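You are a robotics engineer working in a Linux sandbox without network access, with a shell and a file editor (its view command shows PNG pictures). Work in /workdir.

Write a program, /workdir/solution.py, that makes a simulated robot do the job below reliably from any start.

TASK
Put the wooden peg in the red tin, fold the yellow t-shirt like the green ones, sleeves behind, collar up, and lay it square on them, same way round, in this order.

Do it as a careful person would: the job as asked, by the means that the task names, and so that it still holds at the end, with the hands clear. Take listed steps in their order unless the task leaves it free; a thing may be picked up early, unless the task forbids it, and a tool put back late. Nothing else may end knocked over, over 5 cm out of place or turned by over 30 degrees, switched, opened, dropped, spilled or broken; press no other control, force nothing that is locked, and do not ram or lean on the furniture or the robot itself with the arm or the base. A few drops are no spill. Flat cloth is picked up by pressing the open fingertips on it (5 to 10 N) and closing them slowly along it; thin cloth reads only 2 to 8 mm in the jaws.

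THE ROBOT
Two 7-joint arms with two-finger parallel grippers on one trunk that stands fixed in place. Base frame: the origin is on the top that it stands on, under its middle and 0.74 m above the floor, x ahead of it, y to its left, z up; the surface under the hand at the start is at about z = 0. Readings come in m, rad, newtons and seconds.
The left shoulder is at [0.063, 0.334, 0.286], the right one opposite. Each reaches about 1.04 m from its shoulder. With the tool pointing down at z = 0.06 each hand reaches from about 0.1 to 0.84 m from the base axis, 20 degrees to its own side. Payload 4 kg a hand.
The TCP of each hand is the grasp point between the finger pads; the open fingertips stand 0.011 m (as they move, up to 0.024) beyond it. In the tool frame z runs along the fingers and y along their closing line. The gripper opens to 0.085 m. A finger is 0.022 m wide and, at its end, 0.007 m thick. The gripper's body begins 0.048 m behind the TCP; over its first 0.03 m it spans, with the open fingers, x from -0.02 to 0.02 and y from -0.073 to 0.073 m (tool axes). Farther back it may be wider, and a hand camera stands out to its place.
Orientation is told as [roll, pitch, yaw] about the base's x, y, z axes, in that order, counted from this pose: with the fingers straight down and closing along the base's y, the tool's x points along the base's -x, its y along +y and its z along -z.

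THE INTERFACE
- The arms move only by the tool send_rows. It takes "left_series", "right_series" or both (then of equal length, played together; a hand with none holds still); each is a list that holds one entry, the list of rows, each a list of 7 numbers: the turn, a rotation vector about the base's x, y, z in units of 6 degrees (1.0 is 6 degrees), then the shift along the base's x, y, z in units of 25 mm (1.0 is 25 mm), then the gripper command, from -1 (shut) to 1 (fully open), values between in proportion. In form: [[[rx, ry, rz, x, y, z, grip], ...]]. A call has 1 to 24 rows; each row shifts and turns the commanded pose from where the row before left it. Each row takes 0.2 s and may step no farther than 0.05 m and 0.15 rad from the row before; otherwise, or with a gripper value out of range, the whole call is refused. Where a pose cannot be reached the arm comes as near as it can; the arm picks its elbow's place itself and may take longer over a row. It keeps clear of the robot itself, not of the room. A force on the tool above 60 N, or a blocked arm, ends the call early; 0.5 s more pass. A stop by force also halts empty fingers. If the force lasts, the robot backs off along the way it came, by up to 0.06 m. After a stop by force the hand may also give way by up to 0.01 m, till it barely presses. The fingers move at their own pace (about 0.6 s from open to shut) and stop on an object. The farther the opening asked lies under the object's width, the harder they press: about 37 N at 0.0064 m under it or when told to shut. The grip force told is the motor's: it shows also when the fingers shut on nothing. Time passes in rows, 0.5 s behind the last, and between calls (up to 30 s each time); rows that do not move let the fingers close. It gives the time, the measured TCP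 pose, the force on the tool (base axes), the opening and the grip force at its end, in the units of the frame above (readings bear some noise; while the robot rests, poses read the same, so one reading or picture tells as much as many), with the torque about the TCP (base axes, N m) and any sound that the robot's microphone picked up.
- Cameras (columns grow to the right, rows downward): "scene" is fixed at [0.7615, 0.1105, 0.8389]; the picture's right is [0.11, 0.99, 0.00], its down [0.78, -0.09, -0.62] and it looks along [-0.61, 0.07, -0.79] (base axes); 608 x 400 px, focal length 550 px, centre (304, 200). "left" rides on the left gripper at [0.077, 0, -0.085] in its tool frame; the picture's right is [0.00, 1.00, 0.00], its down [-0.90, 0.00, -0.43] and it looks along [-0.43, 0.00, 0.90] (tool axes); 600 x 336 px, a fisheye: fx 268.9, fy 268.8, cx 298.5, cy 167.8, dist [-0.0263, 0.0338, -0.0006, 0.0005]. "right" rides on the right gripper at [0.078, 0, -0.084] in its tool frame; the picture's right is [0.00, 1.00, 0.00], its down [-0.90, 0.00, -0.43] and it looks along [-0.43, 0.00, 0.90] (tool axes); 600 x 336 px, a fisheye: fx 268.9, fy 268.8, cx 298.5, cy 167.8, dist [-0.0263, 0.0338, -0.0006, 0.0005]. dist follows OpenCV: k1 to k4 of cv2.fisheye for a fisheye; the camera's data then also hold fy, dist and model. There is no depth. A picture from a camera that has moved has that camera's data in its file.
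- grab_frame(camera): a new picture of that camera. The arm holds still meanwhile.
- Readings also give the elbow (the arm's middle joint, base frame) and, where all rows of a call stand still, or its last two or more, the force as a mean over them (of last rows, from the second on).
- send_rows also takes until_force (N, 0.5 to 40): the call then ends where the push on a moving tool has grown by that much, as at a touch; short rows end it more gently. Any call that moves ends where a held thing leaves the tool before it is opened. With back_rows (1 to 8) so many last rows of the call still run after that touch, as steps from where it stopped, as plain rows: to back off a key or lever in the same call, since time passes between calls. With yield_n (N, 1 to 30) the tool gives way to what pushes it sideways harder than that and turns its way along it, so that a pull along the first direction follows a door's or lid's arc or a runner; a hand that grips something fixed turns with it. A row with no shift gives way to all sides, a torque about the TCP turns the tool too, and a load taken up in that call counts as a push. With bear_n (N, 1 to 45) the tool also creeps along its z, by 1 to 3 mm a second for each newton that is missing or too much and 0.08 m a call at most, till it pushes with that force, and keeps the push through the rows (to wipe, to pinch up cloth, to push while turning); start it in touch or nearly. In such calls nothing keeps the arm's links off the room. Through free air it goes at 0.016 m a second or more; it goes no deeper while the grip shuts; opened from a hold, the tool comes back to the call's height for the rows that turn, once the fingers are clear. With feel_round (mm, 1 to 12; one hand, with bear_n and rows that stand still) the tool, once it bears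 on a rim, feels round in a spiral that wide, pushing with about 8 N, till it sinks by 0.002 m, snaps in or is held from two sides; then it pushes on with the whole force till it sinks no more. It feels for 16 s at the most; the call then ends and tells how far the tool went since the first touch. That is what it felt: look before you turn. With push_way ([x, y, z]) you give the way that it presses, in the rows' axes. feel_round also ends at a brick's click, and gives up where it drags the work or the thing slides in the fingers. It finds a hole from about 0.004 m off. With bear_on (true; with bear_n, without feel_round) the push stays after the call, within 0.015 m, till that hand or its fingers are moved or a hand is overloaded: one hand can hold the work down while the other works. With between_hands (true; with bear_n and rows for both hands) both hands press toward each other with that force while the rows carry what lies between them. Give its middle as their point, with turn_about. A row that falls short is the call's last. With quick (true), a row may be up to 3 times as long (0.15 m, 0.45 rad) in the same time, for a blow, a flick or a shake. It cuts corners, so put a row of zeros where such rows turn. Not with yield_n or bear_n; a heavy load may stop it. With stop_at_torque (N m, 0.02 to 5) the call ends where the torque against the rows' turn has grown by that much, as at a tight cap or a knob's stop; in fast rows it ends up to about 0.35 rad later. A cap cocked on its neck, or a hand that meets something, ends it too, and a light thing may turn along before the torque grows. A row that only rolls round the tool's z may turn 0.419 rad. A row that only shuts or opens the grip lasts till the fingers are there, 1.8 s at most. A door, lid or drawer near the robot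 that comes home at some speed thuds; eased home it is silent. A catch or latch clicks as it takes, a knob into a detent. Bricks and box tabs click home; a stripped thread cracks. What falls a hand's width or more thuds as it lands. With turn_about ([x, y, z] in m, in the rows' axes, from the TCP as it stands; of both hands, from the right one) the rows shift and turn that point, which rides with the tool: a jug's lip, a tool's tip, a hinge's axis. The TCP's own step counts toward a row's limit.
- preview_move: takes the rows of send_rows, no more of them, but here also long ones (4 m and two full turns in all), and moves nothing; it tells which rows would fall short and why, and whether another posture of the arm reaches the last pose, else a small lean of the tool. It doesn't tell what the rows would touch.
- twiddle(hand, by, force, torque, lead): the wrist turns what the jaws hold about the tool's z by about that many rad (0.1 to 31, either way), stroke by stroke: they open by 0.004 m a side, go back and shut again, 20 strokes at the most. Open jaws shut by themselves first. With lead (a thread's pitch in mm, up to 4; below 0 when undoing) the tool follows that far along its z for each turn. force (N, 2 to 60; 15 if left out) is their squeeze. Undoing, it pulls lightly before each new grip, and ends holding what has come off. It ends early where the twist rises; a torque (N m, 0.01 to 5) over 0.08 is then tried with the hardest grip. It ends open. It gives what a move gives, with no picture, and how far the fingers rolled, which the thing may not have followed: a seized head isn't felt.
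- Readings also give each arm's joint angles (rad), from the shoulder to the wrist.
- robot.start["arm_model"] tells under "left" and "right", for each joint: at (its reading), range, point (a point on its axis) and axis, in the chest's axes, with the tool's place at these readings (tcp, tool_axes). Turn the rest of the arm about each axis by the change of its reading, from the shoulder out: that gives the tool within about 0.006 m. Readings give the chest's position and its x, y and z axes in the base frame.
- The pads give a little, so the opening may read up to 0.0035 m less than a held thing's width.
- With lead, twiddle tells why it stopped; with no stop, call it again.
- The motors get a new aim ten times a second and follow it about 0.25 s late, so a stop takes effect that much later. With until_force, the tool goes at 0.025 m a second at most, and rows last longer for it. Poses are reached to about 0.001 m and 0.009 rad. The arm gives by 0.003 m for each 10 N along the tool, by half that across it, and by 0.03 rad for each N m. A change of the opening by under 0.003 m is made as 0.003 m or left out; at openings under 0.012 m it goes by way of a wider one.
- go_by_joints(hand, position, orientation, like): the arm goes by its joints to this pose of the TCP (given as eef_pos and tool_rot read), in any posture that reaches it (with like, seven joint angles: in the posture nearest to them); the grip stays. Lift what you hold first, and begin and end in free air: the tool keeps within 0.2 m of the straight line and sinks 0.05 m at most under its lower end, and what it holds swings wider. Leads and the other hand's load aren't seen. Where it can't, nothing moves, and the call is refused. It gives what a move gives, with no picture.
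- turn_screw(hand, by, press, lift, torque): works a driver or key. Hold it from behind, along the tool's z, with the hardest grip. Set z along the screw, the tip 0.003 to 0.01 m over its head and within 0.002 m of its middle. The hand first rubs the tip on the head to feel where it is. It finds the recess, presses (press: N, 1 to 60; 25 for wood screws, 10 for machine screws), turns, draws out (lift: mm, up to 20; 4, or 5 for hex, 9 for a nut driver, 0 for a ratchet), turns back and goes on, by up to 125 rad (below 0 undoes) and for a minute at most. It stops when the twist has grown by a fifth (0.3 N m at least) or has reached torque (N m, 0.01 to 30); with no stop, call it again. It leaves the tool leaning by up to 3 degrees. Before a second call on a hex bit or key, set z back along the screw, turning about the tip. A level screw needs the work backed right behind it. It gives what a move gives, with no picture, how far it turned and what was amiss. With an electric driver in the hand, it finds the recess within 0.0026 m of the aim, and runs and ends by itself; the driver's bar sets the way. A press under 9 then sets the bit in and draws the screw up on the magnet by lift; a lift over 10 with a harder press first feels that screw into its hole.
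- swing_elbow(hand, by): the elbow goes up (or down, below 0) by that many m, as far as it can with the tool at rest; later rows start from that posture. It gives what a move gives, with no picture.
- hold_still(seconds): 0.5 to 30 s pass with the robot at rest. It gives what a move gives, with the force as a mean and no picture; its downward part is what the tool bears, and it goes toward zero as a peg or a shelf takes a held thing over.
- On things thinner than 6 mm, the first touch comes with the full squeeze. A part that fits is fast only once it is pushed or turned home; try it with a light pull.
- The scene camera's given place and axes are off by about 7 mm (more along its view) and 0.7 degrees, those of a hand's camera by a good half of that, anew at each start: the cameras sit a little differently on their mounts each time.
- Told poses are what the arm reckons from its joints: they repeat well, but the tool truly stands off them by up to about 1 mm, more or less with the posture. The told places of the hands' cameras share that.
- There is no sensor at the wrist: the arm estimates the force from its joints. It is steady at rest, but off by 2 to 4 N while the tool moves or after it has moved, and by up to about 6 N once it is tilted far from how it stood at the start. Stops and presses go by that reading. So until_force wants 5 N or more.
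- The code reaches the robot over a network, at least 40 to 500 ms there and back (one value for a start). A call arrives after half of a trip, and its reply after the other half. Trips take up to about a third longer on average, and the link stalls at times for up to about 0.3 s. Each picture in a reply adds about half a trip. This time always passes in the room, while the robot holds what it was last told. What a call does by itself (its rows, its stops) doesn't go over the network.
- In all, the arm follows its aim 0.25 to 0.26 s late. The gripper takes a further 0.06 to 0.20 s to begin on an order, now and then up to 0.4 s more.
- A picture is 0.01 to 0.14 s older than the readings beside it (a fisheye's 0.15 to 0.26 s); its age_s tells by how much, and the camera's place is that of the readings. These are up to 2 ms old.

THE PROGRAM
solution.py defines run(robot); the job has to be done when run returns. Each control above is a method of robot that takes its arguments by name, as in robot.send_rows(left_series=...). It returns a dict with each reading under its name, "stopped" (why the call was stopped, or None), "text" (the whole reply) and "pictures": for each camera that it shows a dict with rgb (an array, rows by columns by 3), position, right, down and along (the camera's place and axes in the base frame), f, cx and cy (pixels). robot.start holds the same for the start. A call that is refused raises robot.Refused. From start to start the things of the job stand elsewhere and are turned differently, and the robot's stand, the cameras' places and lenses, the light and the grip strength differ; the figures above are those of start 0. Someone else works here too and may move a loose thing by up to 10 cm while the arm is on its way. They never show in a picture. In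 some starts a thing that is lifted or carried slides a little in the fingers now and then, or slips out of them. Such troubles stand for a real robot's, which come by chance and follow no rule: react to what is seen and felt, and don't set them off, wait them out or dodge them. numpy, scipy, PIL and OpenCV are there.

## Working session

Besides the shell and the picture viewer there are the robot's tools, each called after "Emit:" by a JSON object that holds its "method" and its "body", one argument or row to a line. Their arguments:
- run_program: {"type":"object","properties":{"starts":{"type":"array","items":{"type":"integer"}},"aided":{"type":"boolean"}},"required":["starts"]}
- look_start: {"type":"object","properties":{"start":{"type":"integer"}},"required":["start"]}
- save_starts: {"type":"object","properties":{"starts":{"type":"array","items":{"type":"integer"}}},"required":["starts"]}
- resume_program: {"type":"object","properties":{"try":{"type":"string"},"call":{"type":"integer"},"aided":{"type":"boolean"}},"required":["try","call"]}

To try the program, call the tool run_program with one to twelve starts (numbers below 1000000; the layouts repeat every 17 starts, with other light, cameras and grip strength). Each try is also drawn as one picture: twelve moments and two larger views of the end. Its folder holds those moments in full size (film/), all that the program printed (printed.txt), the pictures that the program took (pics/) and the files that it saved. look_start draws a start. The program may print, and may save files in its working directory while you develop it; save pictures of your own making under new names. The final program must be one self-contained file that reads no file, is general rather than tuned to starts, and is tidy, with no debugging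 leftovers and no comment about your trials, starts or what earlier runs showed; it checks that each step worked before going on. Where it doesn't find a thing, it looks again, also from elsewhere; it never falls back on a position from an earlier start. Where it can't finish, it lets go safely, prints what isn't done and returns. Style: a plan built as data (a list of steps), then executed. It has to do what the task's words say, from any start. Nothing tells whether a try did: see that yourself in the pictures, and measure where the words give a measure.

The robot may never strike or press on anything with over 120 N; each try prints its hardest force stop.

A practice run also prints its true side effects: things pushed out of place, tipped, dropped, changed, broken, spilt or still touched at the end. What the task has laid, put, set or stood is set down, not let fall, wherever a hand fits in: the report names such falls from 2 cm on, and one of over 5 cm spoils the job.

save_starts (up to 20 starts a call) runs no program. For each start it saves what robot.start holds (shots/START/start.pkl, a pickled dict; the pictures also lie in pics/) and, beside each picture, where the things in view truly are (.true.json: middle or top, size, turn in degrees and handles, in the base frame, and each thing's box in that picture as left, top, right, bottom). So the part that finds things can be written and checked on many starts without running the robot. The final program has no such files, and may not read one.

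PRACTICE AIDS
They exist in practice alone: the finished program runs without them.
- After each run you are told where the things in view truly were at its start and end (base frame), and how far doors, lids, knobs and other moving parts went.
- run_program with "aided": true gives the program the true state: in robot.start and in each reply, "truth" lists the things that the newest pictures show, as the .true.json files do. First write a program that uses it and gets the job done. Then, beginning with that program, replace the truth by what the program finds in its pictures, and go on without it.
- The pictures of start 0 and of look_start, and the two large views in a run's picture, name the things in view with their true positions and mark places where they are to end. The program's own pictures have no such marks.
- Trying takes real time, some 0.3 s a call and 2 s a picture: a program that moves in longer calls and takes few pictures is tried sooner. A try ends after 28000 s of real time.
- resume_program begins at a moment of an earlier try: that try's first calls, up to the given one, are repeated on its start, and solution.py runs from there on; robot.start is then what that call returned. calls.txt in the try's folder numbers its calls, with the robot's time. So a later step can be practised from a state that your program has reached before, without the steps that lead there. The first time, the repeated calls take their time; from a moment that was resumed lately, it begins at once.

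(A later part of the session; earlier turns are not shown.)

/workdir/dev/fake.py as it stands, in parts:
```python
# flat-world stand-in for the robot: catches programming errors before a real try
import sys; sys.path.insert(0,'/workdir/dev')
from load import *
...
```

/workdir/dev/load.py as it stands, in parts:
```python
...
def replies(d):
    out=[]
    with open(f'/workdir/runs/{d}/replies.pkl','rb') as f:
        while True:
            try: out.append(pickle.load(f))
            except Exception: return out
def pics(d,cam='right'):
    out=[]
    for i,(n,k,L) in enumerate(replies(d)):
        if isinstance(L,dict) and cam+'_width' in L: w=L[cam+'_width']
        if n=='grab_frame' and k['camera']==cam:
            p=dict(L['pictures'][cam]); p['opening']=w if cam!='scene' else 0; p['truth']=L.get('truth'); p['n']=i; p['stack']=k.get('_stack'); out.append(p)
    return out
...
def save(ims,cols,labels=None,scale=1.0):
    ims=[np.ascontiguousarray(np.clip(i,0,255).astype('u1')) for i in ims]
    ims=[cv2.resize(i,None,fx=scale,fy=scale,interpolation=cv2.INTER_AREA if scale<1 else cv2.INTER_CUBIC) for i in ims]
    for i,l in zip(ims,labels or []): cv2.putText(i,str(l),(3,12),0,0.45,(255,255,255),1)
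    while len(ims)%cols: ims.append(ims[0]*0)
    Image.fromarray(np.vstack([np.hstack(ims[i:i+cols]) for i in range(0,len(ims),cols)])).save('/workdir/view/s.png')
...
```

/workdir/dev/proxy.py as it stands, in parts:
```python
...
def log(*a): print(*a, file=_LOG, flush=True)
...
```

Emit:
{"method": "run_program", "body": {
  "starts": [46,47,48,49,50,51,53,57,58],
  "aided": true
}}

```text
start 46: the program ran to its end; ended at 99 s after 40 calls; force stops 0; side effects: gt peg is still touched; picture: runs/008_start46/film.png
truly, at the start (base frame, m): wooden peg middle [0.248, 0.255, 0.008], turned -51.0 degrees; tin top [0.405, 0.381, 0.004], turned 39.0 degrees; yellow gardening t-shirt middle [0.19, -0.06, 0.011], its own corners (two of the hem, then the upper outer ends) [[0.443, 0.017, 0.004], [0.124, 0.158, 0.002], [0.102, 0.026, 0.001], [0.213, -0.227, 0.019]], the middle of its top edge [0.053, -0.164, 0.002], 62% lying open; leaflet middle [0.609, 0.65, 0.133], turned 45.0 degrees; red tin middle [0.405, 0.381, 0.02], turned 39.0 degrees; folded green t-shirt middle [0.534, 0.173, 0.031], turned 45.0 degrees; folded green t-shirt middle [0.534, 0.169, 0.01], turned 43.0 degrees; case roof middle [0.707, 0.439, 0.045], turned 45.0 degrees
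truly, at the end (base frame, m): wooden peg middle [0.38, 0.351, 0.244], turned -128.0 degrees; tin top [0.405, 0.381, 0.004], turned 39.0 degrees; yellow gardening t-shirt middle [0.19, -0.06, 0.011], its own corners (two of the hem, then the upper outer ends) [[0.443, 0.017, 0.004], [0.124, 0.158, 0.002], [0.102, 0.026, 0.001], [0.213, -0.227, 0.019]], the middle of its top edge [0.053, -0.164, 0.002], 62% lying open; red tin middle [0.405, 0.381, 0.02], turned 39.0 degrees; folded green t-shirt middle [0.534, 0.173, 0.031], turned 45.0 degrees; folded green t-shirt middle [0.534, 0.169, 0.01], turned 43.0 degrees; case roof middle [0.707, 0.439, 0.045], turned 45.0 degrees; leaflet middle [0.609, 0.65, 0.133], turned 45.0 degrees
Stopped: a move ended early: the right hand fell short.  Not done: put the peg in the tin; fold the t-shirt's first side behind; fold its second side behind; fold it in half and lay it on the pile

start 47: the program ran to its end; ended at 298 s after 132 calls; force stops 0; side effects: none; picture: runs/008_start47/film.png
truly, at the start (base frame, m): wooden peg middle [0.166, 0.266, 0.008], turned 91.0 degrees; tin top [0.34, 0.381, 0.004], turned 38.0 degrees; yellow gardening t-shirt middle [0.198, -0.066, 0.011], its own corners (two of the hem, then the upper outer ends) [[0.457, -0.012, 0.004], [0.152, 0.157, 0.002], [0.118, 0.027, 0.001], [0.206, -0.235, 0.019]], the middle of its top edge [0.052, -0.158, 0.002], 62% lying open; folded green t-shirt middle [0.519, 0.151, 0.031], turned 46.0 degrees; folded green t-shirt middle [0.519, 0.146, 0.01], turned 43.0 degrees; red tin middle [0.34, 0.381, 0.02], turned 38.0 degrees; leaflet middle [0.609, 0.65, 0.133], turned 45.0 degrees; case roof middle [0.707, 0.439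, 0.045], turned 45.0 degrees
truly, at the end (base frame, m): wooden peg middle [0.339, 0.386, 0.012], turned 129.0 degrees; tin top [0.34, 0.382, 0.004], turned 38.0 degrees; yellow gardening t-shirt middle [0.535, 0.131, 0.054], its own corners (two of the hem, then the upper outer ends) [[0.403, 0.153, 0.045], [0.496, 0.249, 0.048], [0.48, 0.137, 0.057], [0.517, 0.177, 0.049]], the middle of its top edge [0.441, 0.215, 0.043], 29% lying open; folded green t-shirt middle [0.519, 0.151, 0.031], turned 46.0 degrees; folded green t-shirt middle [0.519, 0.146, 0.01], turned 43.0 degrees
Done.

start 48: the program ran to its end; ended at 160 s after 68 calls; force stops 0; side effects: gt tee is still touched; picture: runs/008_start48/film.png
truly, at the start (base frame, m): wooden peg middle [0.26, 0.233, 0.008], turned 117.0 degrees; tin top [0.351, 0.301, 0.004], turned 14.0 degrees; yellow gardening t-shirt middle [0.216, -0.11, 0.011], its own corners (two of the hem, then the upper outer ends) [[0.476, -0.059, 0.004], [0.173, 0.114, 0.002], [0.137, -0.015, 0.001], [0.221, -0.279, 0.019]], the middle of its top edge [0.069, -0.199, 0.002], 62% lying open; leaflet middle [0.609, 0.579, 0.133], turned 45.0 degrees; case roof middle [0.707, 0.368, 0.045], turned 45.0 degrees; red tin middle [0.351, 0.301, 0.02], turned 14.0 degrees; folded green t-shirt middle [0.529, 0.109, 0.031], turned 46.0 degrees; folded green t-shirt middle [0.529, 0.104, 0.01], turned 44.0 degrees; pothos cutting middle [0.781, 0.237, 0.052], turned 45.0 degrees; mint cutting middle [0.859, 0.315, 0.056], turned 45.0 degrees
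truly, at the end (base frame, m): wooden peg middle [0.349, 0.301, 0.012], turned 104.0 degrees; tin top [0.351, 0.301, 0.004], turned 14.0 degrees; yellow gardening t-shirt middle [0.216, -0.111, 0.064], its own corners (two of the hem, then the upper outer ends) [[0.415, 0.041, 0.105], [0.27, 0.099, 0.002], [0.144, -0.028, 0.002], [0.164, -0.258, 0.015]], the middle of its top edge [0.072, -0.232, 0.079], 36% lying open; folded green t-shirt middle [0.529, 0.109, 0.031], turned 46.0 degrees; folded green t-shirt middle [0.529, 0.104, 0.01], turned 44.0 degrees; red tin middle [0.351, 0.301, 0.02], turned 14.0 degrees
Stopped: the cloth was not carried through: the left hand fell short.  Not done: fold the t-shirt's first side behind; fold its second side behind; fold it in half and lay it on the pile

start 49: the program ran to its end; ended at 175 s after 85 calls; force stops 0; side effects: gt tee is still touched; picture: runs/008_start49/film.png
truly, at the start (base frame, m): wooden peg middle [0.163, 0.245, 0.008], turned -58.0 degrees; tin top [0.411, 0.342, 0.004], turned 47.0 degrees; yellow gardening t-shirt middle [0.217, -0.1, 0.011], its own corners (two of the hem, then the upper outer ends) [[0.479, -0.133, 0.004], [0.246, 0.126, 0.002], [0.171, 0.015, 0.001], [0.17, -0.262, 0.019]], the middle of its top edge [0.049, -0.139, 0.002], 62% lying open; folded green t-shirt middle [0.564, 0.137, 0.031], turned 50.0 degrees; red tin middle [0.411, 0.342, 0.02], turned 47.0 degrees; folded green t-shirt middle [0.559, 0.133, 0.01], turned 47.0 degrees; leaflet middle [0.644, 0.615, 0.133], turned 45.0 degrees; case roof middle [0.742, 0.403, 0.045], turned 45.0 degrees
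truly, at the end (base frame, m): wooden peg middle [0.408, 0.344, 0.012], turned -43.0 degrees; tin top [0.411, 0.342, 0.004], turned 47.0 degrees; yellow gardening t-shirt middle [0.205, -0.104, 0.059], its own corners (two of the hem, then the upper outer ends) [[0.409, 0.031, 0.117], [0.27, 0.118, 0.002], [0.15, -0.02, 0.001], [0.147, -0.25, 0.004]], the middle of its top edge [0.048, -0.219, 0.074], 38% lying open; folded green t-shirt middle [0.564, 0.137, 0.031], turned 50.0 degrees; folded green t-shirt middle [0.559, 0.133, 0.01], turned 47.0 degrees; red tin middle [0.411, 0.342, 0.02], turned 47.0 degrees
Stopped: the cloth was not carried through: the left hand fell short.  Not done: fold the t-shirt's first side behind; fold its second side behind; fold it in half and lay it on the pile

start 50: the program ran to its end; ended at 161 s after 70 calls; force stops 0; side effects: gt tee is still touched; picture: runs/008_start50/film.png
truly, at the start (base frame, m): wooden peg middle [0.278, 0.133, 0.008], turned 107.0 degrees; tin top [0.286, 0.332, 0.004], turned 43.0 degrees; yellow gardening t-shirt middle [0.243, -0.131, 0.011], its own corners (two of the hem, then the upper outer ends) [[0.503, -0.087, 0.004], [0.205, 0.093, 0.002], [0.166, -0.035, 0.001], [0.244, -0.3, 0.019]], the middle of its top edge [0.093, -0.217, 0.002], 62% lying open; leaflet middle [0.609, 0.579, 0.133], turned 45.0 degrees; case roof middle [0.707, 0.368, 0.045], turned 45.0 degrees; red tin middle [0.286, 0.332, 0.02], turned 43.0 degrees; folded green t-shirt middle [0.545, 0.113, 0.031], turned 48.0 degrees; pothos cutting middle [0.781, 0.237, 0.052], turned 45.0 degrees; folded green t-shirt middle [0.543, 0.108, 0.01], turned 45.0 degrees; mint cutting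 middle [0.859, 0.315, 0.056], turned 45.0 degrees
truly, at the end (base frame, m): wooden peg middle [0.286, 0.332, 0.012], turned 133.0 degrees; tin top [0.286, 0.332, 0.004], turned 43.0 degrees; yellow gardening t-shirt middle [0.246, -0.128, 0.08], its own corners (two of the hem, then the upper outer ends) [[0.436, 0.031, 0.141], [0.342, 0.075, 0.002], [0.168, -0.053, 0.001], [0.197, -0.265, 0.026]], the middle of its top edge [0.092, -0.256, 0.094], 32% lying open; folded green t-shirt middle [0.545, 0.113, 0.031], turned 48.0 degrees; folded green t-shirt middle [0.543, 0.108, 0.01], turned 45.0 degrees; red tin middle [0.286, 0.332, 0.02], turned 43.0 degrees
Stopped: the cloth was not carried through: the left hand fell short.  Not done: fold the t-shirt's first side behind; fold its second side behind; fold it in half and lay it on the pile

start 51: the program ran to its end; ended at 247 s after 101 calls; force stops 0; side effects: none; picture: runs/008_start51/film.png
truly, at the start (base frame, m): wooden peg middle [0.297, 0.252, 0.008], turned -31.0 degrees; tin top [0.368, 0.364, 0.004], turned 47.0 degrees; yellow gardening t-shirt middle [0.229, -0.096, 0.011], its own corners (two of the hem, then the upper outer ends) [[0.492, -0.066, 0.004], [0.204, 0.131, 0.002], [0.158, 0.005, 0.001], [0.221, -0.265, 0.019]], the middle of its top edge [0.075, -0.173, 0.002], 62% lying open; red tin middle [0.368, 0.364, 0.02], turned 47.0 degrees; leaflet middle [0.609, 0.65, 0.133], turned 45.0 degrees; folded green t-shirt middle [0.517, 0.162, 0.031], turned 48.0 degrees; folded green t-shirt middle [0.515, 0.157, 0.01], turned 45.0 degrees; case roof middle [0.707, 0.439, 0.045], turned 45.0 degrees
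truly, at the end (base frame, m): wooden peg middle [0.369, 0.366, 0.012], turned -43.0 degrees; tin top [0.368, 0.364, 0.004], turned 47.0 degrees; yellow gardening t-shirt middle [0.29, -0.148, 0.006], its own corners (two of the hem, then the upper outer ends) [[0.495, 0.0, 0.002], [0.434, 0.063, 0.002], [0.234, -0.258, 0.005], [0.177, -0.199, 0.001]], the middle of its top edge [0.136, -0.295, 0.002], 53% lying open; folded green t-shirt middle [0.515, 0.157, 0.01], turned 45.0 degrees; folded green t-shirt middle [0.517, 0.162, 0.031], turned 48.0 degrees
Stopped: the cloth was not carried through: stopped in row 3 (left hand): the held thing left the tool; the commanded pose is now the measured one.  Not done: fold it in half and lay it on the pile

start 53: the program ran to its end; ended at 92 s after 40 calls; force stops 0; side effects: gt peg is still touched; picture: runs/008_start53/film.png
truly, at the start (base frame, m): wooden peg middle [0.279, 0.239, 0.008], turned 105.0 degrees; tin top [0.363, 0.405, 0.004], turned 50.0 degrees; yellow gardening t-shirt middle [0.204, -0.094, 0.011], its own corners (two of the hem, then the upper outer ends) [[0.468, -0.081, 0.004], [0.192, 0.133, 0.002], [0.138, 0.01, 0.001], [0.185, -0.262, 0.019]], the middle of its top edge [0.045, -0.163, 0.002], 62% lying open; red tin middle [0.363, 0.405, 0.02], turned 50.0 degrees; leaflet middle [0.609, 0.65, 0.133], turned 45.0 degrees; folded green t-shirt middle [0.537, 0.174, 0.031], turned 46.0 degrees; folded green t-shirt middle [0.536, 0.169, 0.01], turned 44.0 degrees; case roof middle [0.707, 0.438, 0.045], turned 45.0 degrees
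truly, at the end (base frame, m): wooden peg middle [0.338, 0.377, 0.24], turned 56.0 degrees; tin top [0.363, 0.405, 0.004], turned 50.0 degrees; yellow gardening t-shirt middle [0.204, -0.094, 0.011], its own corners (two of the hem, then the upper outer ends) [[0.468, -0.081, 0.004], [0.192, 0.133, 0.002], [0.138, 0.01, 0.001], [0.185, -0.262, 0.019]], the middle of its top edge [0.045, -0.163, 0.002], 62% lying open; red tin middle [0.363, 0.405, 0.02], turned 50.0 degrees; folded green t-shirt middle [0.537, 0.174, 0.031], turned 46.0 degrees; folded green t-shirt middle [0.536, 0.169, 0.01], turned 44.0 degrees; leaflet middle [0.609, 0.65, 0.133], turned 45.0 degrees; case roof middle [0.707, 0.438, 0.045], turned 45.0 degrees
Stopped: a move ended early: the right hand fell short.  Not done: put the peg in the tin; fold the t-shirt's first side behind; fold its second side behind; fold it in half and lay it on the pile

start 57: the program ran to its end; ended at 84 s after 30 calls; force stops 0; side effects: gt peg is still touched; picture: runs/008_start57/film.png
truly, at the start (base frame, m): wooden peg middle [0.161, 0.187, 0.008], turned -120.0 degrees; tin top [0.005, 0.218, 0.004], turned 87.0 degrees; yellow gardening t-shirt middle [0.311, -0.14, 0.011], its own corners (two of the hem, then the upper outer ends) [[0.476, 0.067, 0.004], [0.133, 0.002, 0.002], [0.19, -0.12, 0.001], [0.426, -0.264, 0.019]], the middle of its top edge [0.258, -0.304, 0.002], 62% lying open; folded green t-shirt middle [0.351, 0.319, 0.031], turned 89.0 degrees; folded green t-shirt middle [0.353, 0.317, 0.01], turned 87.0 degrees; pothos cutting middle [0.435, 0.57, 0.052], turned 90.0 degrees; case roof middle [0.29, 0.61, 0.045], turned 90.0 degrees; mint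 cutting middle [0.435, 0.68, 0.056], turned 90.0 degrees
truly, at the end (base frame, m): wooden peg middle [0.055, 0.225, 0.247], turned -3.0 degrees; tin top [0.005, 0.218, 0.004], turned 87.0 degrees; yellow gardening t-shirt middle [0.311, -0.14, 0.011], its own corners (two of the hem, then the upper outer ends) [[0.476, 0.067, 0.004], [0.133, 0.002, 0.002], [0.19, -0.12, 0.001], [0.426, -0.264, 0.019]], the middle of its top edge [0.258, -0.304, 0.002], 62% lying open; red tin middle [0.005, 0.218, 0.02], turned 87.0 degrees; folded green t-shirt middle [0.351, 0.319, 0.031], turned 89.0 degrees; folded green t-shirt middle [0.353, 0.317, 0.01], turned 87.0 degrees
Stopped: a move ended early: the right hand fell short.  Not done: put the peg in the tin; fold the t-shirt's first side behind; fold its second side behind; fold it in half and lay it on the pile

start 58: the program ran to its end; ended at 160 s after 70 calls; force stops 0; side effects: gt tee is still touched; picture: runs/008_start58/film.png
truly, at the start (base frame, m): wooden peg middle [0.248, 0.27, 0.008], turned 140.0 degrees; tin top [0.365, 0.349, 0.004], turned 48.0 degrees; yellow gardening t-shirt middle [0.194, -0.088, 0.011], its own corners (two of the hem, then the upper outer ends) [[0.458, -0.073, 0.004], [0.181, 0.139, 0.002], [0.129, 0.016, 0.001], [0.177, -0.256, 0.019]], the middle of its top edge [0.037, -0.157, 0.002], 62% lying open; red tin middle [0.365, 0.349, 0.02], turned 48.0 degrees; leaflet middle [0.644, 0.614, 0.133], turned 45.0 degrees; case roof middle [0.742, 0.403, 0.045], turned 45.0 degrees; folded green t-shirt middle [0.569, 0.145, 0.031], turned 47.0 degrees; folded green t-shirt middle [0.568, 0.14, 0.01], turned 44.0 degrees
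truly, at the end (base frame, m): wooden peg middle [0.364, 0.348, 0.012], turned 137.0 degrees; tin top [0.365, 0.349, 0.004], turned 48.0 degrees; yellow gardening t-shirt middle [0.192, -0.093, 0.067], its own corners (two of the hem, then the upper outer ends) [[0.389, 0.052, 0.115], [0.257, 0.117, 0.002], [0.127, -0.01, 0.002], [0.138, -0.244, 0.025]], the middle of its top edge [0.045, -0.214, 0.079], 36% lying open; folded green t-shirt middle [0.569, 0.145, 0.031], turned 47.0 degrees; folded green t-shirt middle [0.568, 0.14, 0.01], turned 44.0 degrees; red tin middle [0.365, 0.349, 0.02], turned 48.0 degrees
Stopped: the cloth was not carried through: the left hand fell short.  Not done: fold the t-shirt's first side behind; fold its second side behind; fold it in half and lay it on the pile
```

```bash
cd /workdir; cat > dev/why.py <<'E'
import sys; sys.path.insert(0,'/workdir/dev')
from load import *
n=int(sys.argv[2])
for s in sys.argv[3:]:
    d=f'{sys.argv[1]}_start{s}'; print('==',s)
    L=[l for l in open(f'/workdir/runs/{d}/log.txt') if 'grab_frame' not in l]
    for l in L[-n:]: print(l.rstrip().replace(', ',',')[:300])
    R=[r for r in replies(d) if isinstance(r[2],dict)]
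    print([l for l in R[-1][2]['text'].split('\n') if 'row' in l or 'stop' in l])
E
python3 dev/why.py 008 4 46 53 57 48 49 50 58 51; grep -c REFUSED runs/008*/log.txt
```

```text
== 46
36 travel<look<locate t=91.4 real=160  | r [0.456,0.355,0.321] w=0.016 g=37.6 Fz=1.1 j=[1.0,0.9,0.1,0.5,-0.3,1.3,1.4]
37 GBJ swing<travel<look t=96.5 real=168  r [0.382,0.329,0.259] like [1.1,1.0,0.0,0.5,0.0,1.7,0.0] got [1.1,1.0,-0.2,0.5,0.2,1.4,-0.0] w 0.016
39 go_by_joints ['swing','travel','look'] REFUSED it found no way there; nothing moved
40 swing<travel<look t=98.8 real=175  | r [0.377,0.345,0.264] w=0.016 g=38.0 Fz=-0.6 j=[1.1,1.2,-0.2,0.0,0.1,1.7,-0.2]
['right hand out of reach, approached as far as the arm can: row 3 (row 3: joint 4 at its end (1 is at the shoulder); short by 0.01 m and 0.105 rad)']
== 53
36 travel<look<locate t=84.0 real=148  | r [0.427,0.396,0.318] w=0.016 g=32.5 Fz=-1.5 j=[1.1,0.9,0.2,0.5,-0.4,1.2,1.6]
37 GBJ swing<travel<look t=89.4 real=157  r [0.343,0.359,0.257] like [1.2,1.0,0.0,0.5,0.0,1.7,-0.0] got [1.2,1.0,-0.1,0.5,0.1,1.4,-0.0] w 0.016
39 go_by_joints ['swing','travel','look'] REFUSED it found no way there; nothing moved
40 swing<travel<look t=92.0 real=165  | r [0.338,0.373,0.262] w=0.016 g=32.8 Fz=-1.2 j=[1.2,1.2,-0.0,0.0,0.0,1.7,-0.2]
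['right hand out of reach, approached as far as the arm can: row 3 (row 3: joint 4 at its end (1 is at the shoulder); short by 0.011 m and 0.105 rad)']
== 57
27 travel<look<set_peg_down t=75.2 real=134  | r [0.158,0.182,0.322] w=0.0161 g=39.0 Fz=1.2 j=[1.7,0.3,0.4,1.4,-0.0,1.1,-0.3]
28 GBJ swing<travel<look t=81.8 real=145  r [0.06,0.223,0.322] like [1.4,0.5,0.0,1.1,0.0,1.5,1.7] got [1.3,0.5,-0.2,1.1,-0.2,1.4,1.6] w 0.0161
29 go_by_joints ['swing','travel','look'] REFUSED it found no way there; nothing moved
30 swing<travel<look t=83.4 real=148  | r [0.061,0.222,0.27] w=0.0161 g=38.3 Fz=0.4 j=[1.3,0.6,-0.2,1.2,-0.2,1.3,1.7]
['right hand out of reach, approached as far as the arm can: row 2 (row 2: the arm would meet the other arm; short by 0.009 m and 0.0 rad)']
== 48
65 pinch<fold_first_side t=148.3 real=249  | l [0.399,-0.019,0.036] w=0.0405 g=0.0 Fz=0.9 j=[0.8,0.8,-0.0,1.7,0.0,0.7,-1.6] | r [0.161,-0.258,0.034] w=0.0405 g=0.1 Fz=1.5 j=[0.6,0.6,-0.0,2.4,-0.0,0.5,-0.0]
66 jaws<pinch<fold_first_side t=150.6 real=259  | l [0.399,-0.019,0.025] w=0.0409 g=0.9 Fz=5.8 j=[0.8,0.8,0.0,1.7,0.0,0.6,-1.6] | r [0.161,-0.258,0.027] w=0.0409 g=0.1 Fz=2.6 j=[0.6,0.7,-0.0,2.5,-0.0,0.5,-0.0]
67 jaws<pinch<fold_first_side t=157.7 real=330  | l [0.4,-0.02,0.027] w=0.004 g=13.6 Fz=6.1 j=[0.8,0.8,-0.0,1.7,-0.0,0.6,-1.6] | r [0.161,-0.258,0.028] w=0.0044 g=45.5 Fz=7.1 j=[0.6,0.7,-0.0,2.5,-0.0,0.5,-0.0]
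68 carry<fold_first_side t=159.8 real=351  | l [0.389,0.016,0.185] w=0.004 g=13.0 Fz=-1.0 j=[0.8,0.5,-0.0,1.7,0.0,1.0,-1.6] | r [0.122,-0.254,0.18] w=0.0044 g=45.1 Fz=0.7 j=[0.5,-0.2,-0.3,2.5,-0.1,1.0,0.1]
["right hand out of reach, approached as far as the arm can: row 5 (row 5: the arm would meet the robot's body; short by 0.008 m and 0.017 rad)"]
== 49
82 pinch<fold_first_side t=168.8 real=242  | l [0.419,-0.067,0.036] w=0.0397 g=0.1 Fz=-0.7 j=[0.8,0.8,0.0,1.5,-0.0,0.8,-1.4] | r [0.122,-0.221,0.033] w=0.0397 g=0.0 Fz=0.1 j=[0.3,0.7,-0.3,2.4,0.0,0.5,-0.4]
83 jaws<pinch<fold_first_side t=171.1 real=257  | l [0.419,-0.068,0.025] w=0.0399 g=0.9 Fz=7.3 j=[0.8,0.9,0.0,1.5,-0.0,0.8,-1.4] | r [0.122,-0.221,0.026] w=0.0397 g=0.5 Fz=6.7 j=[0.4,0.8,-0.3,2.4,0.0,0.5,-0.4]
84 jaws<pinch<fold_first_side t=173.2 real=280  | l [0.42,-0.069,0.026] w=0.0044 g=24.3 Fz=5.5 j=[0.8,0.9,0.0,1.5,-0.0,0.8,-1.4] | r [0.122,-0.221,0.028] w=0.0044 g=29.2 Fz=7.7 j=[0.3,0.7,-0.3,2.4,0.0,0.5,-0.4]
85 carry<fold_first_side t=175.1 real=300  | l [0.382,0.006,0.192] w=0.004 g=24.3 Fz=-0.9 j=[0.8,0.5,0.1,1.6,-0.0,1.0,-1.5] | r [0.105,-0.242,0.168] w=0.0044 g=29.2 Fz=1.7 j=[0.3,-0.1,-0.5,2.5,-0.1,1.0,-0.1]
["right hand out of reach, approached as far as the arm can: row 6 (row 6: the arm would meet the robot's body; short by 0.027 m and 0.105 rad)"]
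== 50
67 pinch<fold_first_side t=153.9 real=225  | l [0.428,-0.043,0.035] w=0.0403 g=0.0 Fz=0.1 j=[0.8,0.8,-0.0,1.6,0.0,0.8,-1.6] | r [0.184,-0.276,0.034] w=0.0397 g=0.1 Fz=1.6 j=[0.5,0.6,0.0,2.5,0.1,0.5,0.0]
68 jaws<pinch<fold_first_side t=156.4 real=238  | l [0.428,-0.043,0.025] w=0.0409 g=0.5 Fz=6.9 j=[0.8,0.8,0.0,1.6,0.0,0.7,-1.6] | r [0.184,-0.276,0.027] w=0.0397 g=0.4 Fz=2.0 j=[0.5,0.6,0.0,2.5,0.1,0.5,0.0]
69 jaws<pinch<fold_first_side t=159.3 real=267  | l [0.428,-0.044,0.027] w=0.0043 g=22.9 Fz=4.5 j=[0.8,0.8,0.0,1.6,0.0,0.7,-1.6] | r [0.183,-0.277,0.028] w=0.0043 g=23.2 Fz=6.9 j=[0.5,0.6,0.0,2.5,0.1,0.5,0.0]
70 carry<fold_first_side t=161.3 real=290  | l [0.411,0.007,0.221] w=0.0043 g=22.9 Fz=-1.5 j=[0.7,0.5,-0.0,1.5,0.0,1.2,-1.5] | r [0.144,-0.273,0.192] w=0.0043 g=22.5 Fz=-0.2 j=[0.5,-0.3,-0.1,2.5,-0.0,1.0,0.2]
["right hand out of reach, approached as far as the arm can: row 6 (row 6: the arm would meet the robot's body; short by 0.031 m and 0.087 rad)"]
== 58
67 pinch<fold_first_side t=152.3 real=245  | l [0.39,-0.021,0.036] w=0.0396 g=0.1 Fz=1.3 j=[0.8,0.8,-0.0,1.7,0.0,0.7,-1.5] | r [0.124,-0.225,0.033] w=0.0404 g=0.1 Fz=0.8 j=[0.5,0.7,-0.3,2.4,0.0,0.5,-0.3]
68 jaws<pinch<fold_first_side t=154.6 real=255  | l [0.39,-0.021,0.025] w=0.04 g=0.0 Fz=4.5 j=[0.8,0.8,0.0,1.7,0.0,0.6,-1.5] | r [0.124,-0.225,0.026] w=0.0408 g=0.2 Fz=7.7 j=[0.5,0.7,-0.3,2.4,0.1,0.5,-0.3]
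69 jaws<pinch<fold_first_side t=157.7 real=282  | l [0.39,-0.022,0.026] w=0.0044 g=21.6 Fz=7.3 j=[0.8,0.8,0.0,1.7,0.0,0.6,-1.5] | r [0.124,-0.226,0.028] w=0.0036 g=21.9 Fz=7.5 j=[0.5,0.7,-0.3,2.4,0.1,0.5,-0.3]
70 carry<fold_first_side t=159.8 real=308  | l [0.365,0.028,0.193] w=0.0044 g=22.0 Fz=0.0 j=[0.8,0.4,0.0,1.7,-0.0,1.0,-1.5] | r [0.096,-0.231,0.18] w=0.0036 g=21.4 Fz=-0.1 j=[0.5,-0.2,-0.4,2.5,-0.2,1.0,-0.1]
["right hand out of reach, approached as far as the arm can: row 6 (row 6: the arm would meet the robot's body; short by 0.013 m and 0.052 rad)"]
== 51
98 pinch<lay_on_pile t=237.1 real=505  | l [0.256,-0.086,0.035] w=0.0256 g=0.1 Fz=1.3 j=[1.3,0.7,0.1,2.1,0.2,0.2,-0.6] | r [0.349,-0.179,0.035] w=0.0256 g=0.0 Fz=1.1 j=[0.1,0.6,-0.2,2.1,-0.2,0.5,-0.9]
99 jaws<pinch<lay_on_pile t=239.3 real=520  | l [0.256,-0.087,0.029] w=0.0256 g=0.3 Fz=7.1 j=[1.3,0.7,0.1,2.1,0.2,0.2,-0.6] | r [0.35,-0.18,0.029] w=0.0256 g=0.7 Fz=5.5 j=[0.1,0.6,-0.2,2.2,-0.2,0.5,-0.8]
100 jaws<pinch<lay_on_pile t=246.2 real=580  | l [0.256,-0.088,0.03] w=0.0061 g=2.4 Fz=7.0 j=[1.3,0.7,0.1,2.1,0.2,0.2,-0.6] | r [0.349,-0.18,0.03] w=0.0065 g=2.6 Fz=7.1 j=[0.1,0.6,-0.2,2.2,-0.2,0.5,-0.8]
101 carry<lay_on_pile t=247.4 real=588 STOP stopped in row 3 (left hand): the held thing left the tool; the commanded pose is now the measured one | l [0.256,-0.086,0.106] w=0.0 g=14.5 Fz=1.8 j=[1.2,0.5,0.1,2.0,0.2,0.4,-0.5] | r [0.35,-0.18,0.108] w=0.0 g=14.6 Fz=-0.3 j=[0.2,0.4,-0.2,2.1,-0.2,0.7,-0
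['stopped in row 3 (left hand): the held thing left the tool; the commanded pose is now the measured one']
runs/008_start46/log.txt:1
runs/008_start47/log.txt:0
runs/008_start48/log.txt:0
runs/008_start49/log.txt:0
runs/008_start50/log.txt:0
runs/008_start51/log.txt:0
runs/008_start53/log.txt:1
runs/008_start57/log.txt:1
runs/008_start58/log.txt:0
```

```bash
cd /workdir; grep ">>" runs/008_start47/log.txt | cut -c1-420 | sed 's/np.float64//g; s/array//g'; grep ">> [ts][eit]" runs/008_start51/log.txt | cut -c1-420 | sed 's/np.float64//g; s/array//g'; python3 - <<'E'
import sys; sys.path.insert(0,'dev')
from load import *
for s in (46,53,57):
    for n,k,L in replies(f'008_start{s}'):
        if isinstance(L,str): print(s,{a:np.round(b,3).tolist() for a,b in k.items() if a!='hand'})
ims=[]
for s in (46,53,49,47):
    P=[p for p in pics(f'008_start{s}') if 'set_peg_down' in p['stack'] or 'locate' in p['stack']]
    P=[p for p in P if p['opening']<0.03]
    print(s,len(P)); ims+= [p['rgb'] for p in P[:1]]
save(ims,2)
E
```

```text
   >> variant 47 {'GRIP_ASIDE': 0.06, 'SPLAY': 0.25, 'STEER': 0, 'LAST_OPENING': 0.06, 'SLACK': 0.009}
   >> tin [0.3413 0.3819 0.04  ] 2.2455369989513136 0.1431810426189453 0.08883264973843323 peg [0.167 0.267 0.012] 1.5707963267948966 0.10399999999999998
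   >> tin [0.3421 0.3821 0.04  ] 2.2455375402857376 0.14255642382811046 0.08852024502214144 peg [0.2055 0.3111 0.012 ] 1.8157749899217608 0.10823061856911359
   >> peg end 0.04833213259429638 0.054115309284556795
   >> tin [0.342  0.3828 0.04  ] 2.2455369989513136 0.1431810426189453 0.08914495913387556 peg [0.3408 0.3854 0.012 ] 2.2531125472301907 0.10823052678928087
   >> pile [0.52   0.1531 0.04  ] -43.756981692582876 0.22394537629137445 0.20004089596668564
   >> first Frame(origin=([ 0.0463, -0.163 ,  0.    ]), axis=([ 0.8402,  0.5423, -0.    ])) {-1: Frame(origin=([ 0.4574, -0.0096,  0.    ]), axis=([-0.761 ,  0.6488, -0.    ])), 1: Frame(origin=([0.157 , 0.1563, 0.    ]), axis=([ 0.9911, -0.1329,  0.    ]))} Frame(origin=([ 0.1916, -0.3748,  0.    ]), axis=([ 0.7091,  0.7051, -0.    ])) {'right': Pose(tip=([ 0.1415, -0.218
   >> second Frame(origin=([ 0.137, -0.313,  0.   ]), axis=([0.7162, 0.6979, 0.    ])) 0.47875382554829127 ((0.34117573587062383), (0.1832174873722286)) [[0.094, 0.195], [0.086, 0.247], [0.083, 0.181], [0.087, 0.184], [0.088, 0.182]]
   >> pile [0.5193 0.1535 0.04  ] -43.93774323207365 0.2225963816967148 0.20098224195951525
   >> strip Frame(origin=([ 0.2955, -0.1396,  0.    ]), axis=([0.7213, 0.6926, 0.    ])) 0.4803459701824687 0.1899661158715413 ((-0.23832052225962777), (0.0017936548934792938)) [[0.087, 0.097], [0.089, 0.092], [0.093, 0.094], [0.098, 0.098], [0.098, 0.103]]
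   >> options [(3.7804271488296193, 1), (3.0488092821392065, -1)]
   >> result [-0.112  0.144 -0.119  0.105] [[0.1, 0.099], [0.117, 0.104], [0.112, 0.1], [0.104, 0.096], [0.1, 0.094]]
   >> tin [0.3674 0.3664 0.04  ] 2.39066325421385 0.14323991352058832 0.0889468874977635 peg [0.2965 0.2532 0.012 ] 2.593043484832605 0.10723801469679277
   >> tin [0.367  0.3668 0.04  ] 2.396172982470687 0.14364743958884849 0.08904593271777053 peg [0.369  0.3679 0.012 ] 2.391893892275019 0.10845269821022091
   >> second Frame(origin=([ 0.1364, -0.3134,  0.    ]), axis=([0.7071, 0.7071, 0.    ])) 0.4815397097468377 ((0.36359430655560054), (0.1794636858133163)) [[0.1, 0.194], [0.095, 0.239], [0.094, 0.177], [0.094, 0.179], [0.095, 0.178]]
   >> strip Frame(origin=([ 0.3001, -0.1361,  0.    ]), axis=([0.7076, 0.7066, 0.    ])) 0.48940651269747154 0.20158751726419838 ((-0.2424678084048463), (0.006182816490941789)) [[0.1, 0.103], [0.096, 0.1], [0.1, 0.101], [0.102, 0.102], [0.1, 0.106]]
46 {'position': [0.348, 0.45, 0.292], 'orientation': [-0.525, -0.076, 2.738], 'like': [1.206, 1.092, 0.0, 0.224, 0.0, 1.826, -1.654]}
53 {'position': [0.302, 0.474, 0.291], 'orientation': [-0.525, -0.076, 2.802], 'like': [1.267, 1.193, 0.0, 0.0, 0.0, 1.9, -1.65]}
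57 {'position': [0.061, 0.223, 0.199], 'orientation': [0.09, 0.261, -0.029], 'like': [1.425, 0.627, 0.0, 1.369, 0.0, 1.146, 1.664]}
46 2
53 2
49 3
47 4
```

View /workdir/view/s.png

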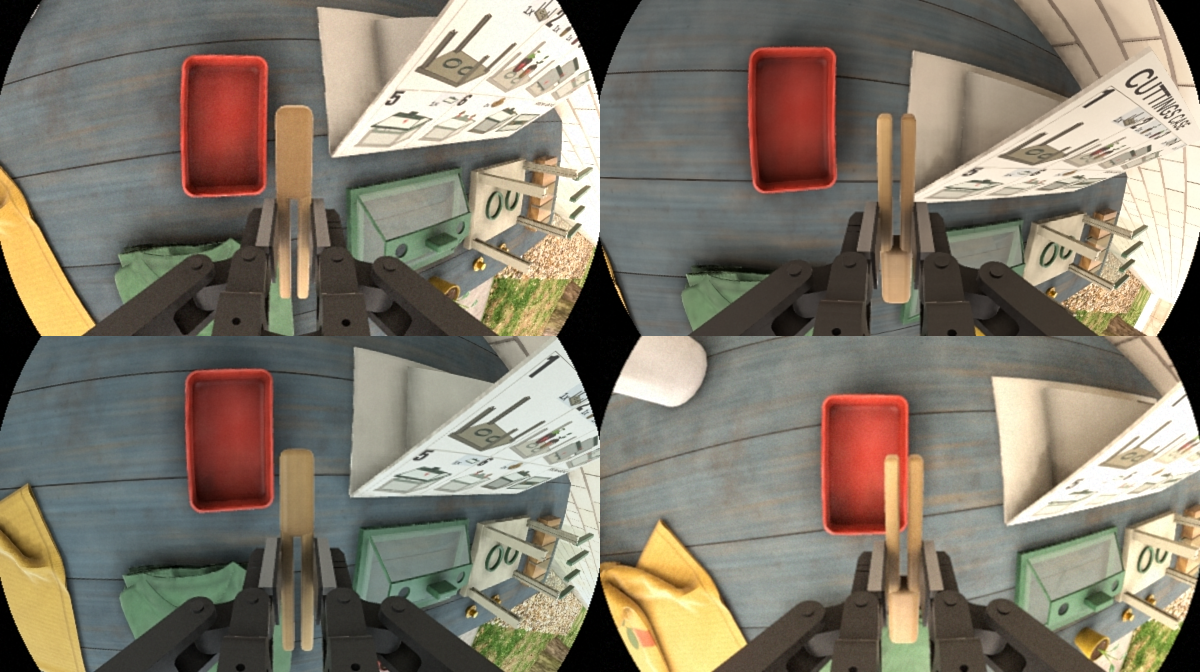

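```bash
cd /workdir; python3 - <<'E'
import sys; sys.path.insert(0,'dev')
from load import *
P=pics('008_start47'); S=pics('008_start47','scene')
a=np.array(Image.open(sorted(glob.glob('runs/008_start47/film/*'))[-1]).convert('RGB'))
ims=[P[-1]['rgb'],P[-3]['rgb'],P[-2]['rgb'],cv2.resize(S[-1]['rgb'][:336,:600],(600,336))]
save(ims,2)
E
```

```text
(no output)
```

View /workdir/view/s.png

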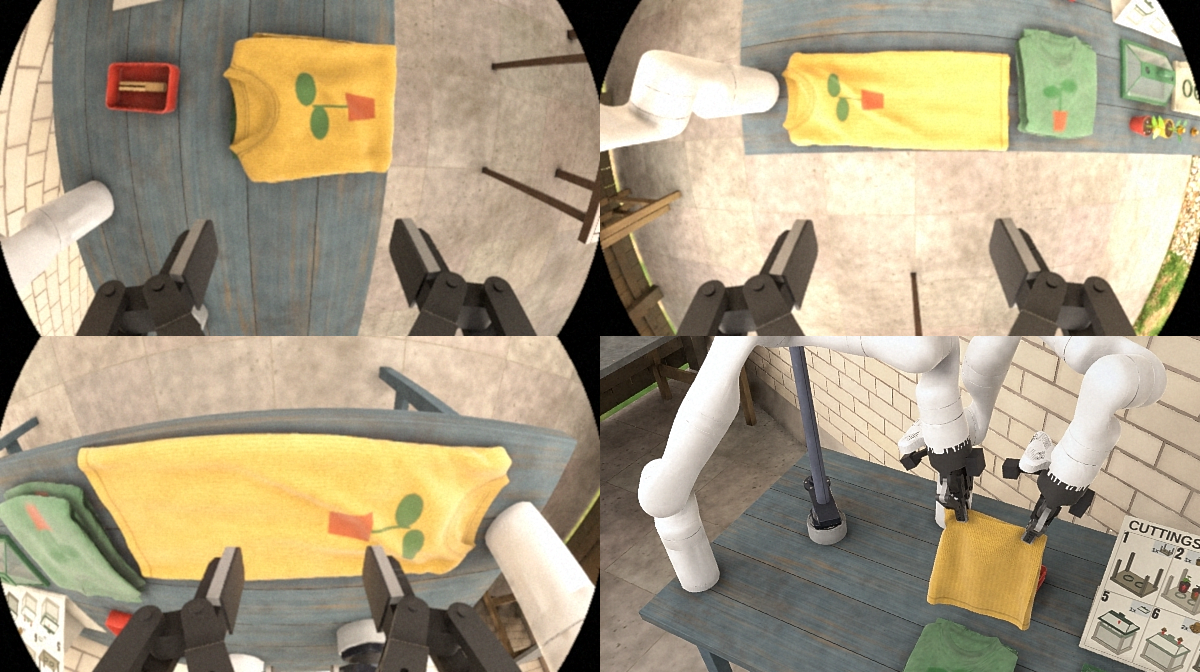

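```bash
cd /workdir; for s in 47 49; do grep -v grab_frame runs/008_start$s/log.txt | sed -n '19,42p' | cut -c1-190 | sed 's/, /,/g; s/like.*got//'; echo; done; grep -l "left the tool" runs/*/log.txt
```

```text
23 travel<take_peg<put_peg_in_tin t=64.0 real=110  | r [0.167,0.262,0.099] w=0.0853 g=0.1 Fz=-0.9 j=[1.4,0.8,0.0,1.5,-0.1,0.7,0.3]
25 take_peg<put_peg_in_tin t=65.5 real=114  | r [0.167,0.263,0.079] w=0.05 g=0.1 Fz=-1.2 j=[1.4,0.8,0.0,1.5,-0.1,0.7,0.3]
26 take_peg<put_peg_in_tin t=68.1 real=118  | r [0.167,0.265,0.029] w=0.05 g=0.0 Fz=0.5 j=[1.4,0.9,0.0,1.5,-0.1,0.6,0.3]
27 jaws<take_peg<put_peg_in_tin t=69.2 real=120  | r [0.167,0.265,0.029] w=0.0 g=22.6 Fz=0.6 j=[1.4,0.9,0.0,1.5,-0.1,0.6,0.3]
28 take_peg<put_peg_in_tin t=70.8 real=122  | r [0.167,0.264,0.149] w=0.0 g=22.6 Fz=-0.8 j=[1.4,0.7,0.0,1.4,-0.1,0.8,0.3]
29 jaws<put_peg_in_tin<_run_code t=72.2 real=124  | r [0.167,0.264,0.149] w=0.0853 g=0.1 Fz=-0.9 j=[1.4,0.7,0.0,1.4,-0.1,0.8,0.3]
30 travel<look<locate t=73.7 real=126  | r [0.167,0.264,0.324] w=0.0853 g=0.1 Fz=-0.2 j=[1.4,0.6,0.1,1.0,-0.1,1.3,0.2]
31 GBJ swing<travel<look t=75.7 real=129  r [0.319,0.325,0.323]  [1.2,0.8,0.1,0.5,-0.1,1.5,0.0] w 0.0853
32 GBJ swing<travel<look t=77.3 real=131  r [0.32,0.326,0.242]  [1.1,0.9,-0.2,0.7,0.2,1.4,-0.1] w 0.0853
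34 travel<look<locate t=78.5 real=134  | r [0.319,0.325,0.323] w=0.0853 g=0.1 Fz=-2.4 j=[1.1,0.9,-0.2,0.5,0.2,1.5,-0.0]
35 GBJ swing<travel<look t=81.1 real=137  r [0.157,0.21,0.324]  [1.5,0.4,0.1,1.3,-0.1,1.2,0.1] w 0.0853
36 GBJ swing<travel<look t=82.6 real=138  r [0.157,0.21,0.242]  [1.5,0.5,0.1,1.5,-0.1,1.0,0.1] w 0.0853
38 GBJ swing<travel<look t=84.2 real=141  r [0.192,0.253,0.242]  [1.4,0.6,0.1,1.3,-0.1,1.1,0.1] w 0.0853
   >> tin [0.3421 0.3821 0.04  ] 2.2455375402857376 0.14255642382811046 0.08852024502214144 peg [0.2055 0.3111 0.012 ] 1.8157749899217608 0.10823061856911359
40 travel<take_peg<put_peg_in_tin t=86.3 real=146  | r [0.206,0.31,0.099] w=0.0853 g=0.0 Fz=-1.2 j=[1.3,0.9,-0.0,1.0,-0.1,1.1,0.5]
42 take_peg<put_peg_in_tin t=87.8 real=149  | r [0.204,0.309,0.078] w=0.05 g=0.1 Fz=-0.4 j=[1.3,1.0,-0.0,1.1,-0.1,1.0,0.5]
43 take_peg<put_peg_in_tin t=90.4 real=153  | r [0.204,0.31,0.027] w=0.05 g=0.1 Fz=-0.2 j=[1.3,1.0,-0.0,1.1,-0.0,0.9,0.5]
44 jaws<take_peg<put_peg_in_tin t=91.7 real=154  | r [0.205,0.31,0.028] w=0.0158 g=27.3 Fz=-0.4 j=[1.3,1.0,-0.0,1.1,-0.0,0.9,0.5]
45 take_peg<put_peg_in_tin t=93.5 real=157  | r [0.204,0.309,0.148] w=0.0158 g=27.8 Fz=-2.0 j=[1.3,0.9,-0.0,1.0,-0.0,1.2,0.5]
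46 travel<look<set_peg_down t=95.1 real=161  | r [0.204,0.309,0.324] w=0.0158 g=28.2 Fz=-1.7 j=[1.3,0.8,0.0,0.5,-0.1,1.7,0.5]
47 GBJ swing<travel<look t=98.1 real=167  r [0.383,0.346,0.322]  [1.0,0.9,-0.0,0.5,-0.2,1.4,1.3] w 0.0158
48 GBJ swing<travel<look t=99.2 real=168  r [0.384,0.349,0.2]  [1.0,1.0,-0.0,0.5,-0.2,1.3,1.3] w 0.0158
50 travel<look<locate t=100.6 real=173  | r [0.383,0.346,0.321] w=0.0158 g=27.5 Fz=-2.5 j=[1.0,0.9,-0.0,0.5,-0.2,1.4,1.3]
51 GBJ swing<travel<look t=105.1 real=180  r [0.32,0.326,0.262]  [1.1,0.9,-0.2,0.6,0.2,1.4,-0.0] w 0.0158

23 travel<take_peg<put_peg_in_tin t=62.6 real=100  | r [0.151,0.187,0.324] w=0.0853 g=0.1 Fz=0.3 j=[1.5,0.4,0.1,1.4,-0.1,1.2,0.1]
24 GBJ swing<travel<take_peg t=66.0 real=103  r [0.166,0.238,0.322]  [1.1,0.5,-0.2,1.3,-0.2,1.1,0.9] w 0.0853
25 GBJ swing<travel<take_peg t=68.2 real=106  r [0.166,0.237,0.141]  [1.0,0.7,-0.3,1.6,-0.3,0.6,1.1] w 0.0853
26 travel<take_peg<put_peg_in_tin t=69.3 real=107  | r [0.166,0.238,0.1] w=0.0853 g=0.1 Fz=0.8 j=[1.0,0.7,-0.3,1.7,-0.3,0.5,1.1]
28 take_peg<put_peg_in_tin t=71.0 real=111  | r [0.166,0.237,0.08] w=0.05 g=0.1 Fz=1.5 j=[1.0,0.8,-0.3,1.7,-0.2,0.5,1.1]
29 take_peg<put_peg_in_tin t=73.8 real=114  | r [0.165,0.236,0.029] w=0.05 g=0.0 Fz=-0.9 j=[1.0,0.9,-0.3,1.7,-0.2,0.4,1.2]
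30 jaws<take_peg<put_peg_in_tin t=75.0 real=116  | r [0.165,0.236,0.029] w=0.016 g=38.0 Fz=-0.7 j=[1.0,0.9,-0.3,1.7,-0.2,0.4,1.2]
31 take_peg<put_peg_in_tin t=76.7 real=118 STOP stopped in row 5 (right hand): the held thing left the tool; the commanded pose is now the measured one | r [0.166,0.237,0.118] w=0.0 g=30.9
32 jaws<put_peg_in_tin<_run_code t=78.3 real=121  | r [0.166,0.237,0.119] w=0.0853 g=0.0 Fz=1.0 j=[1.0,0.7,-0.3,1.6,-0.3,0.6,1.1]
33 travel<look<locate t=80.2 real=123  | r [0.166,0.236,0.322] w=0.0853 g=0.0 Fz=-0.1 j=[1.0,0.5,-0.3,1.3,-0.2,1.1,0.9]
34 GBJ swing<travel<look t=83.9 real=127  r [0.382,0.288,0.323]  [1.0,0.8,-0.2,0.5,0.2,1.5,-0.0] w 0.0853
35 GBJ swing<travel<look t=85.2 real=129  r [0.383,0.289,0.242]  [1.0,0.9,-0.2,0.7,0.2,1.3,-0.1] w 0.0853
37 travel<look<locate t=86.8 real=132  | r [0.381,0.288,0.323] w=0.0853 g=0.1 Fz=-1.7 j=[1.0,0.8,-0.2,0.5,0.2,1.5,-0.0]
38 GBJ swing<travel<look t=89.7 real=135  r [0.151,0.186,0.323]  [1.5,0.4,0.1,1.4,-0.0,1.2,0.0] w 0.0853
39 GBJ swing<travel<look t=91.3 real=138  r [0.151,0.186,0.242]  [1.5,0.4,0.1,1.6,-0.1,1.0,0.1] w 0.0853
   >> tin [0.4095 0.3422 0.04  ] 2.39066403439327 0.14294743191986695 0.08875186803411515 peg [0.1603 0.2435 0.012 ] 2.1498707079486534 0.10745814778317299
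41 travel<take_peg<put_peg_in_tin t=93.2 real=142  | r [0.15,0.185,0.324] w=0.0853 g=0.1 Fz=-1.3 j=[1.5,0.4,0.1,1.4,-0.1,1.2,0.0]
42 GBJ swing<travel<take_peg t=96.7 real=146  r [0.166,0.235,0.322]  [1.1,0.5,-0.2,1.3,-0.2,1.1,1.0] w 0.0853
43 GBJ swing<travel<take_peg t=98.9 real=148  r [0.165,0.235,0.141]  [1.0,0.7,-0.3,1.6,-0.3,0.6,1.1] w 0.0853
44 travel<take_peg<put_peg_in_tin t=100.0 real=149  | r [0.166,0.236,0.1] w=0.0853 g=0.1 Fz=1.9 j=[1.0,0.7,-0.3,1.6,-0.3,0.5,1.1]
46 take_peg<put_peg_in_tin t=101.7 real=152  | r [0.167,0.235,0.08] w=0.0504 g=0.1 Fz=1.0 j=[1.0,0.8,-0.3,1.7,-0.3,0.5,1.1]
47 take_peg<put_peg_in_tin t=104.4 real=155  | r [0.165,0.235,0.029] w=0.0504 g=0.1 Fz=0.3 j=[1.0,0.9,-0.3,1.7,-0.3,0.4,1.2]
48 jaws<take_peg<put_peg_in_tin t=105.9 real=157  | r [0.165,0.235,0.029] w=0.016 g=37.8 Fz=0.3 j=[1.0,0.9,-0.3,1.7,-0.3,0.4,1.2]
49 take_peg<put_peg_in_tin t=107.8 real=160  | r [0.166,0.235,0.15] w=0.016 g=38.1 Fz=-0.9 j=[1.0,0.6,-0.3,1.6,-0.3,0.6,1.1]

runs/008_start49/log.txt
runs/008_start51/log.txt
```

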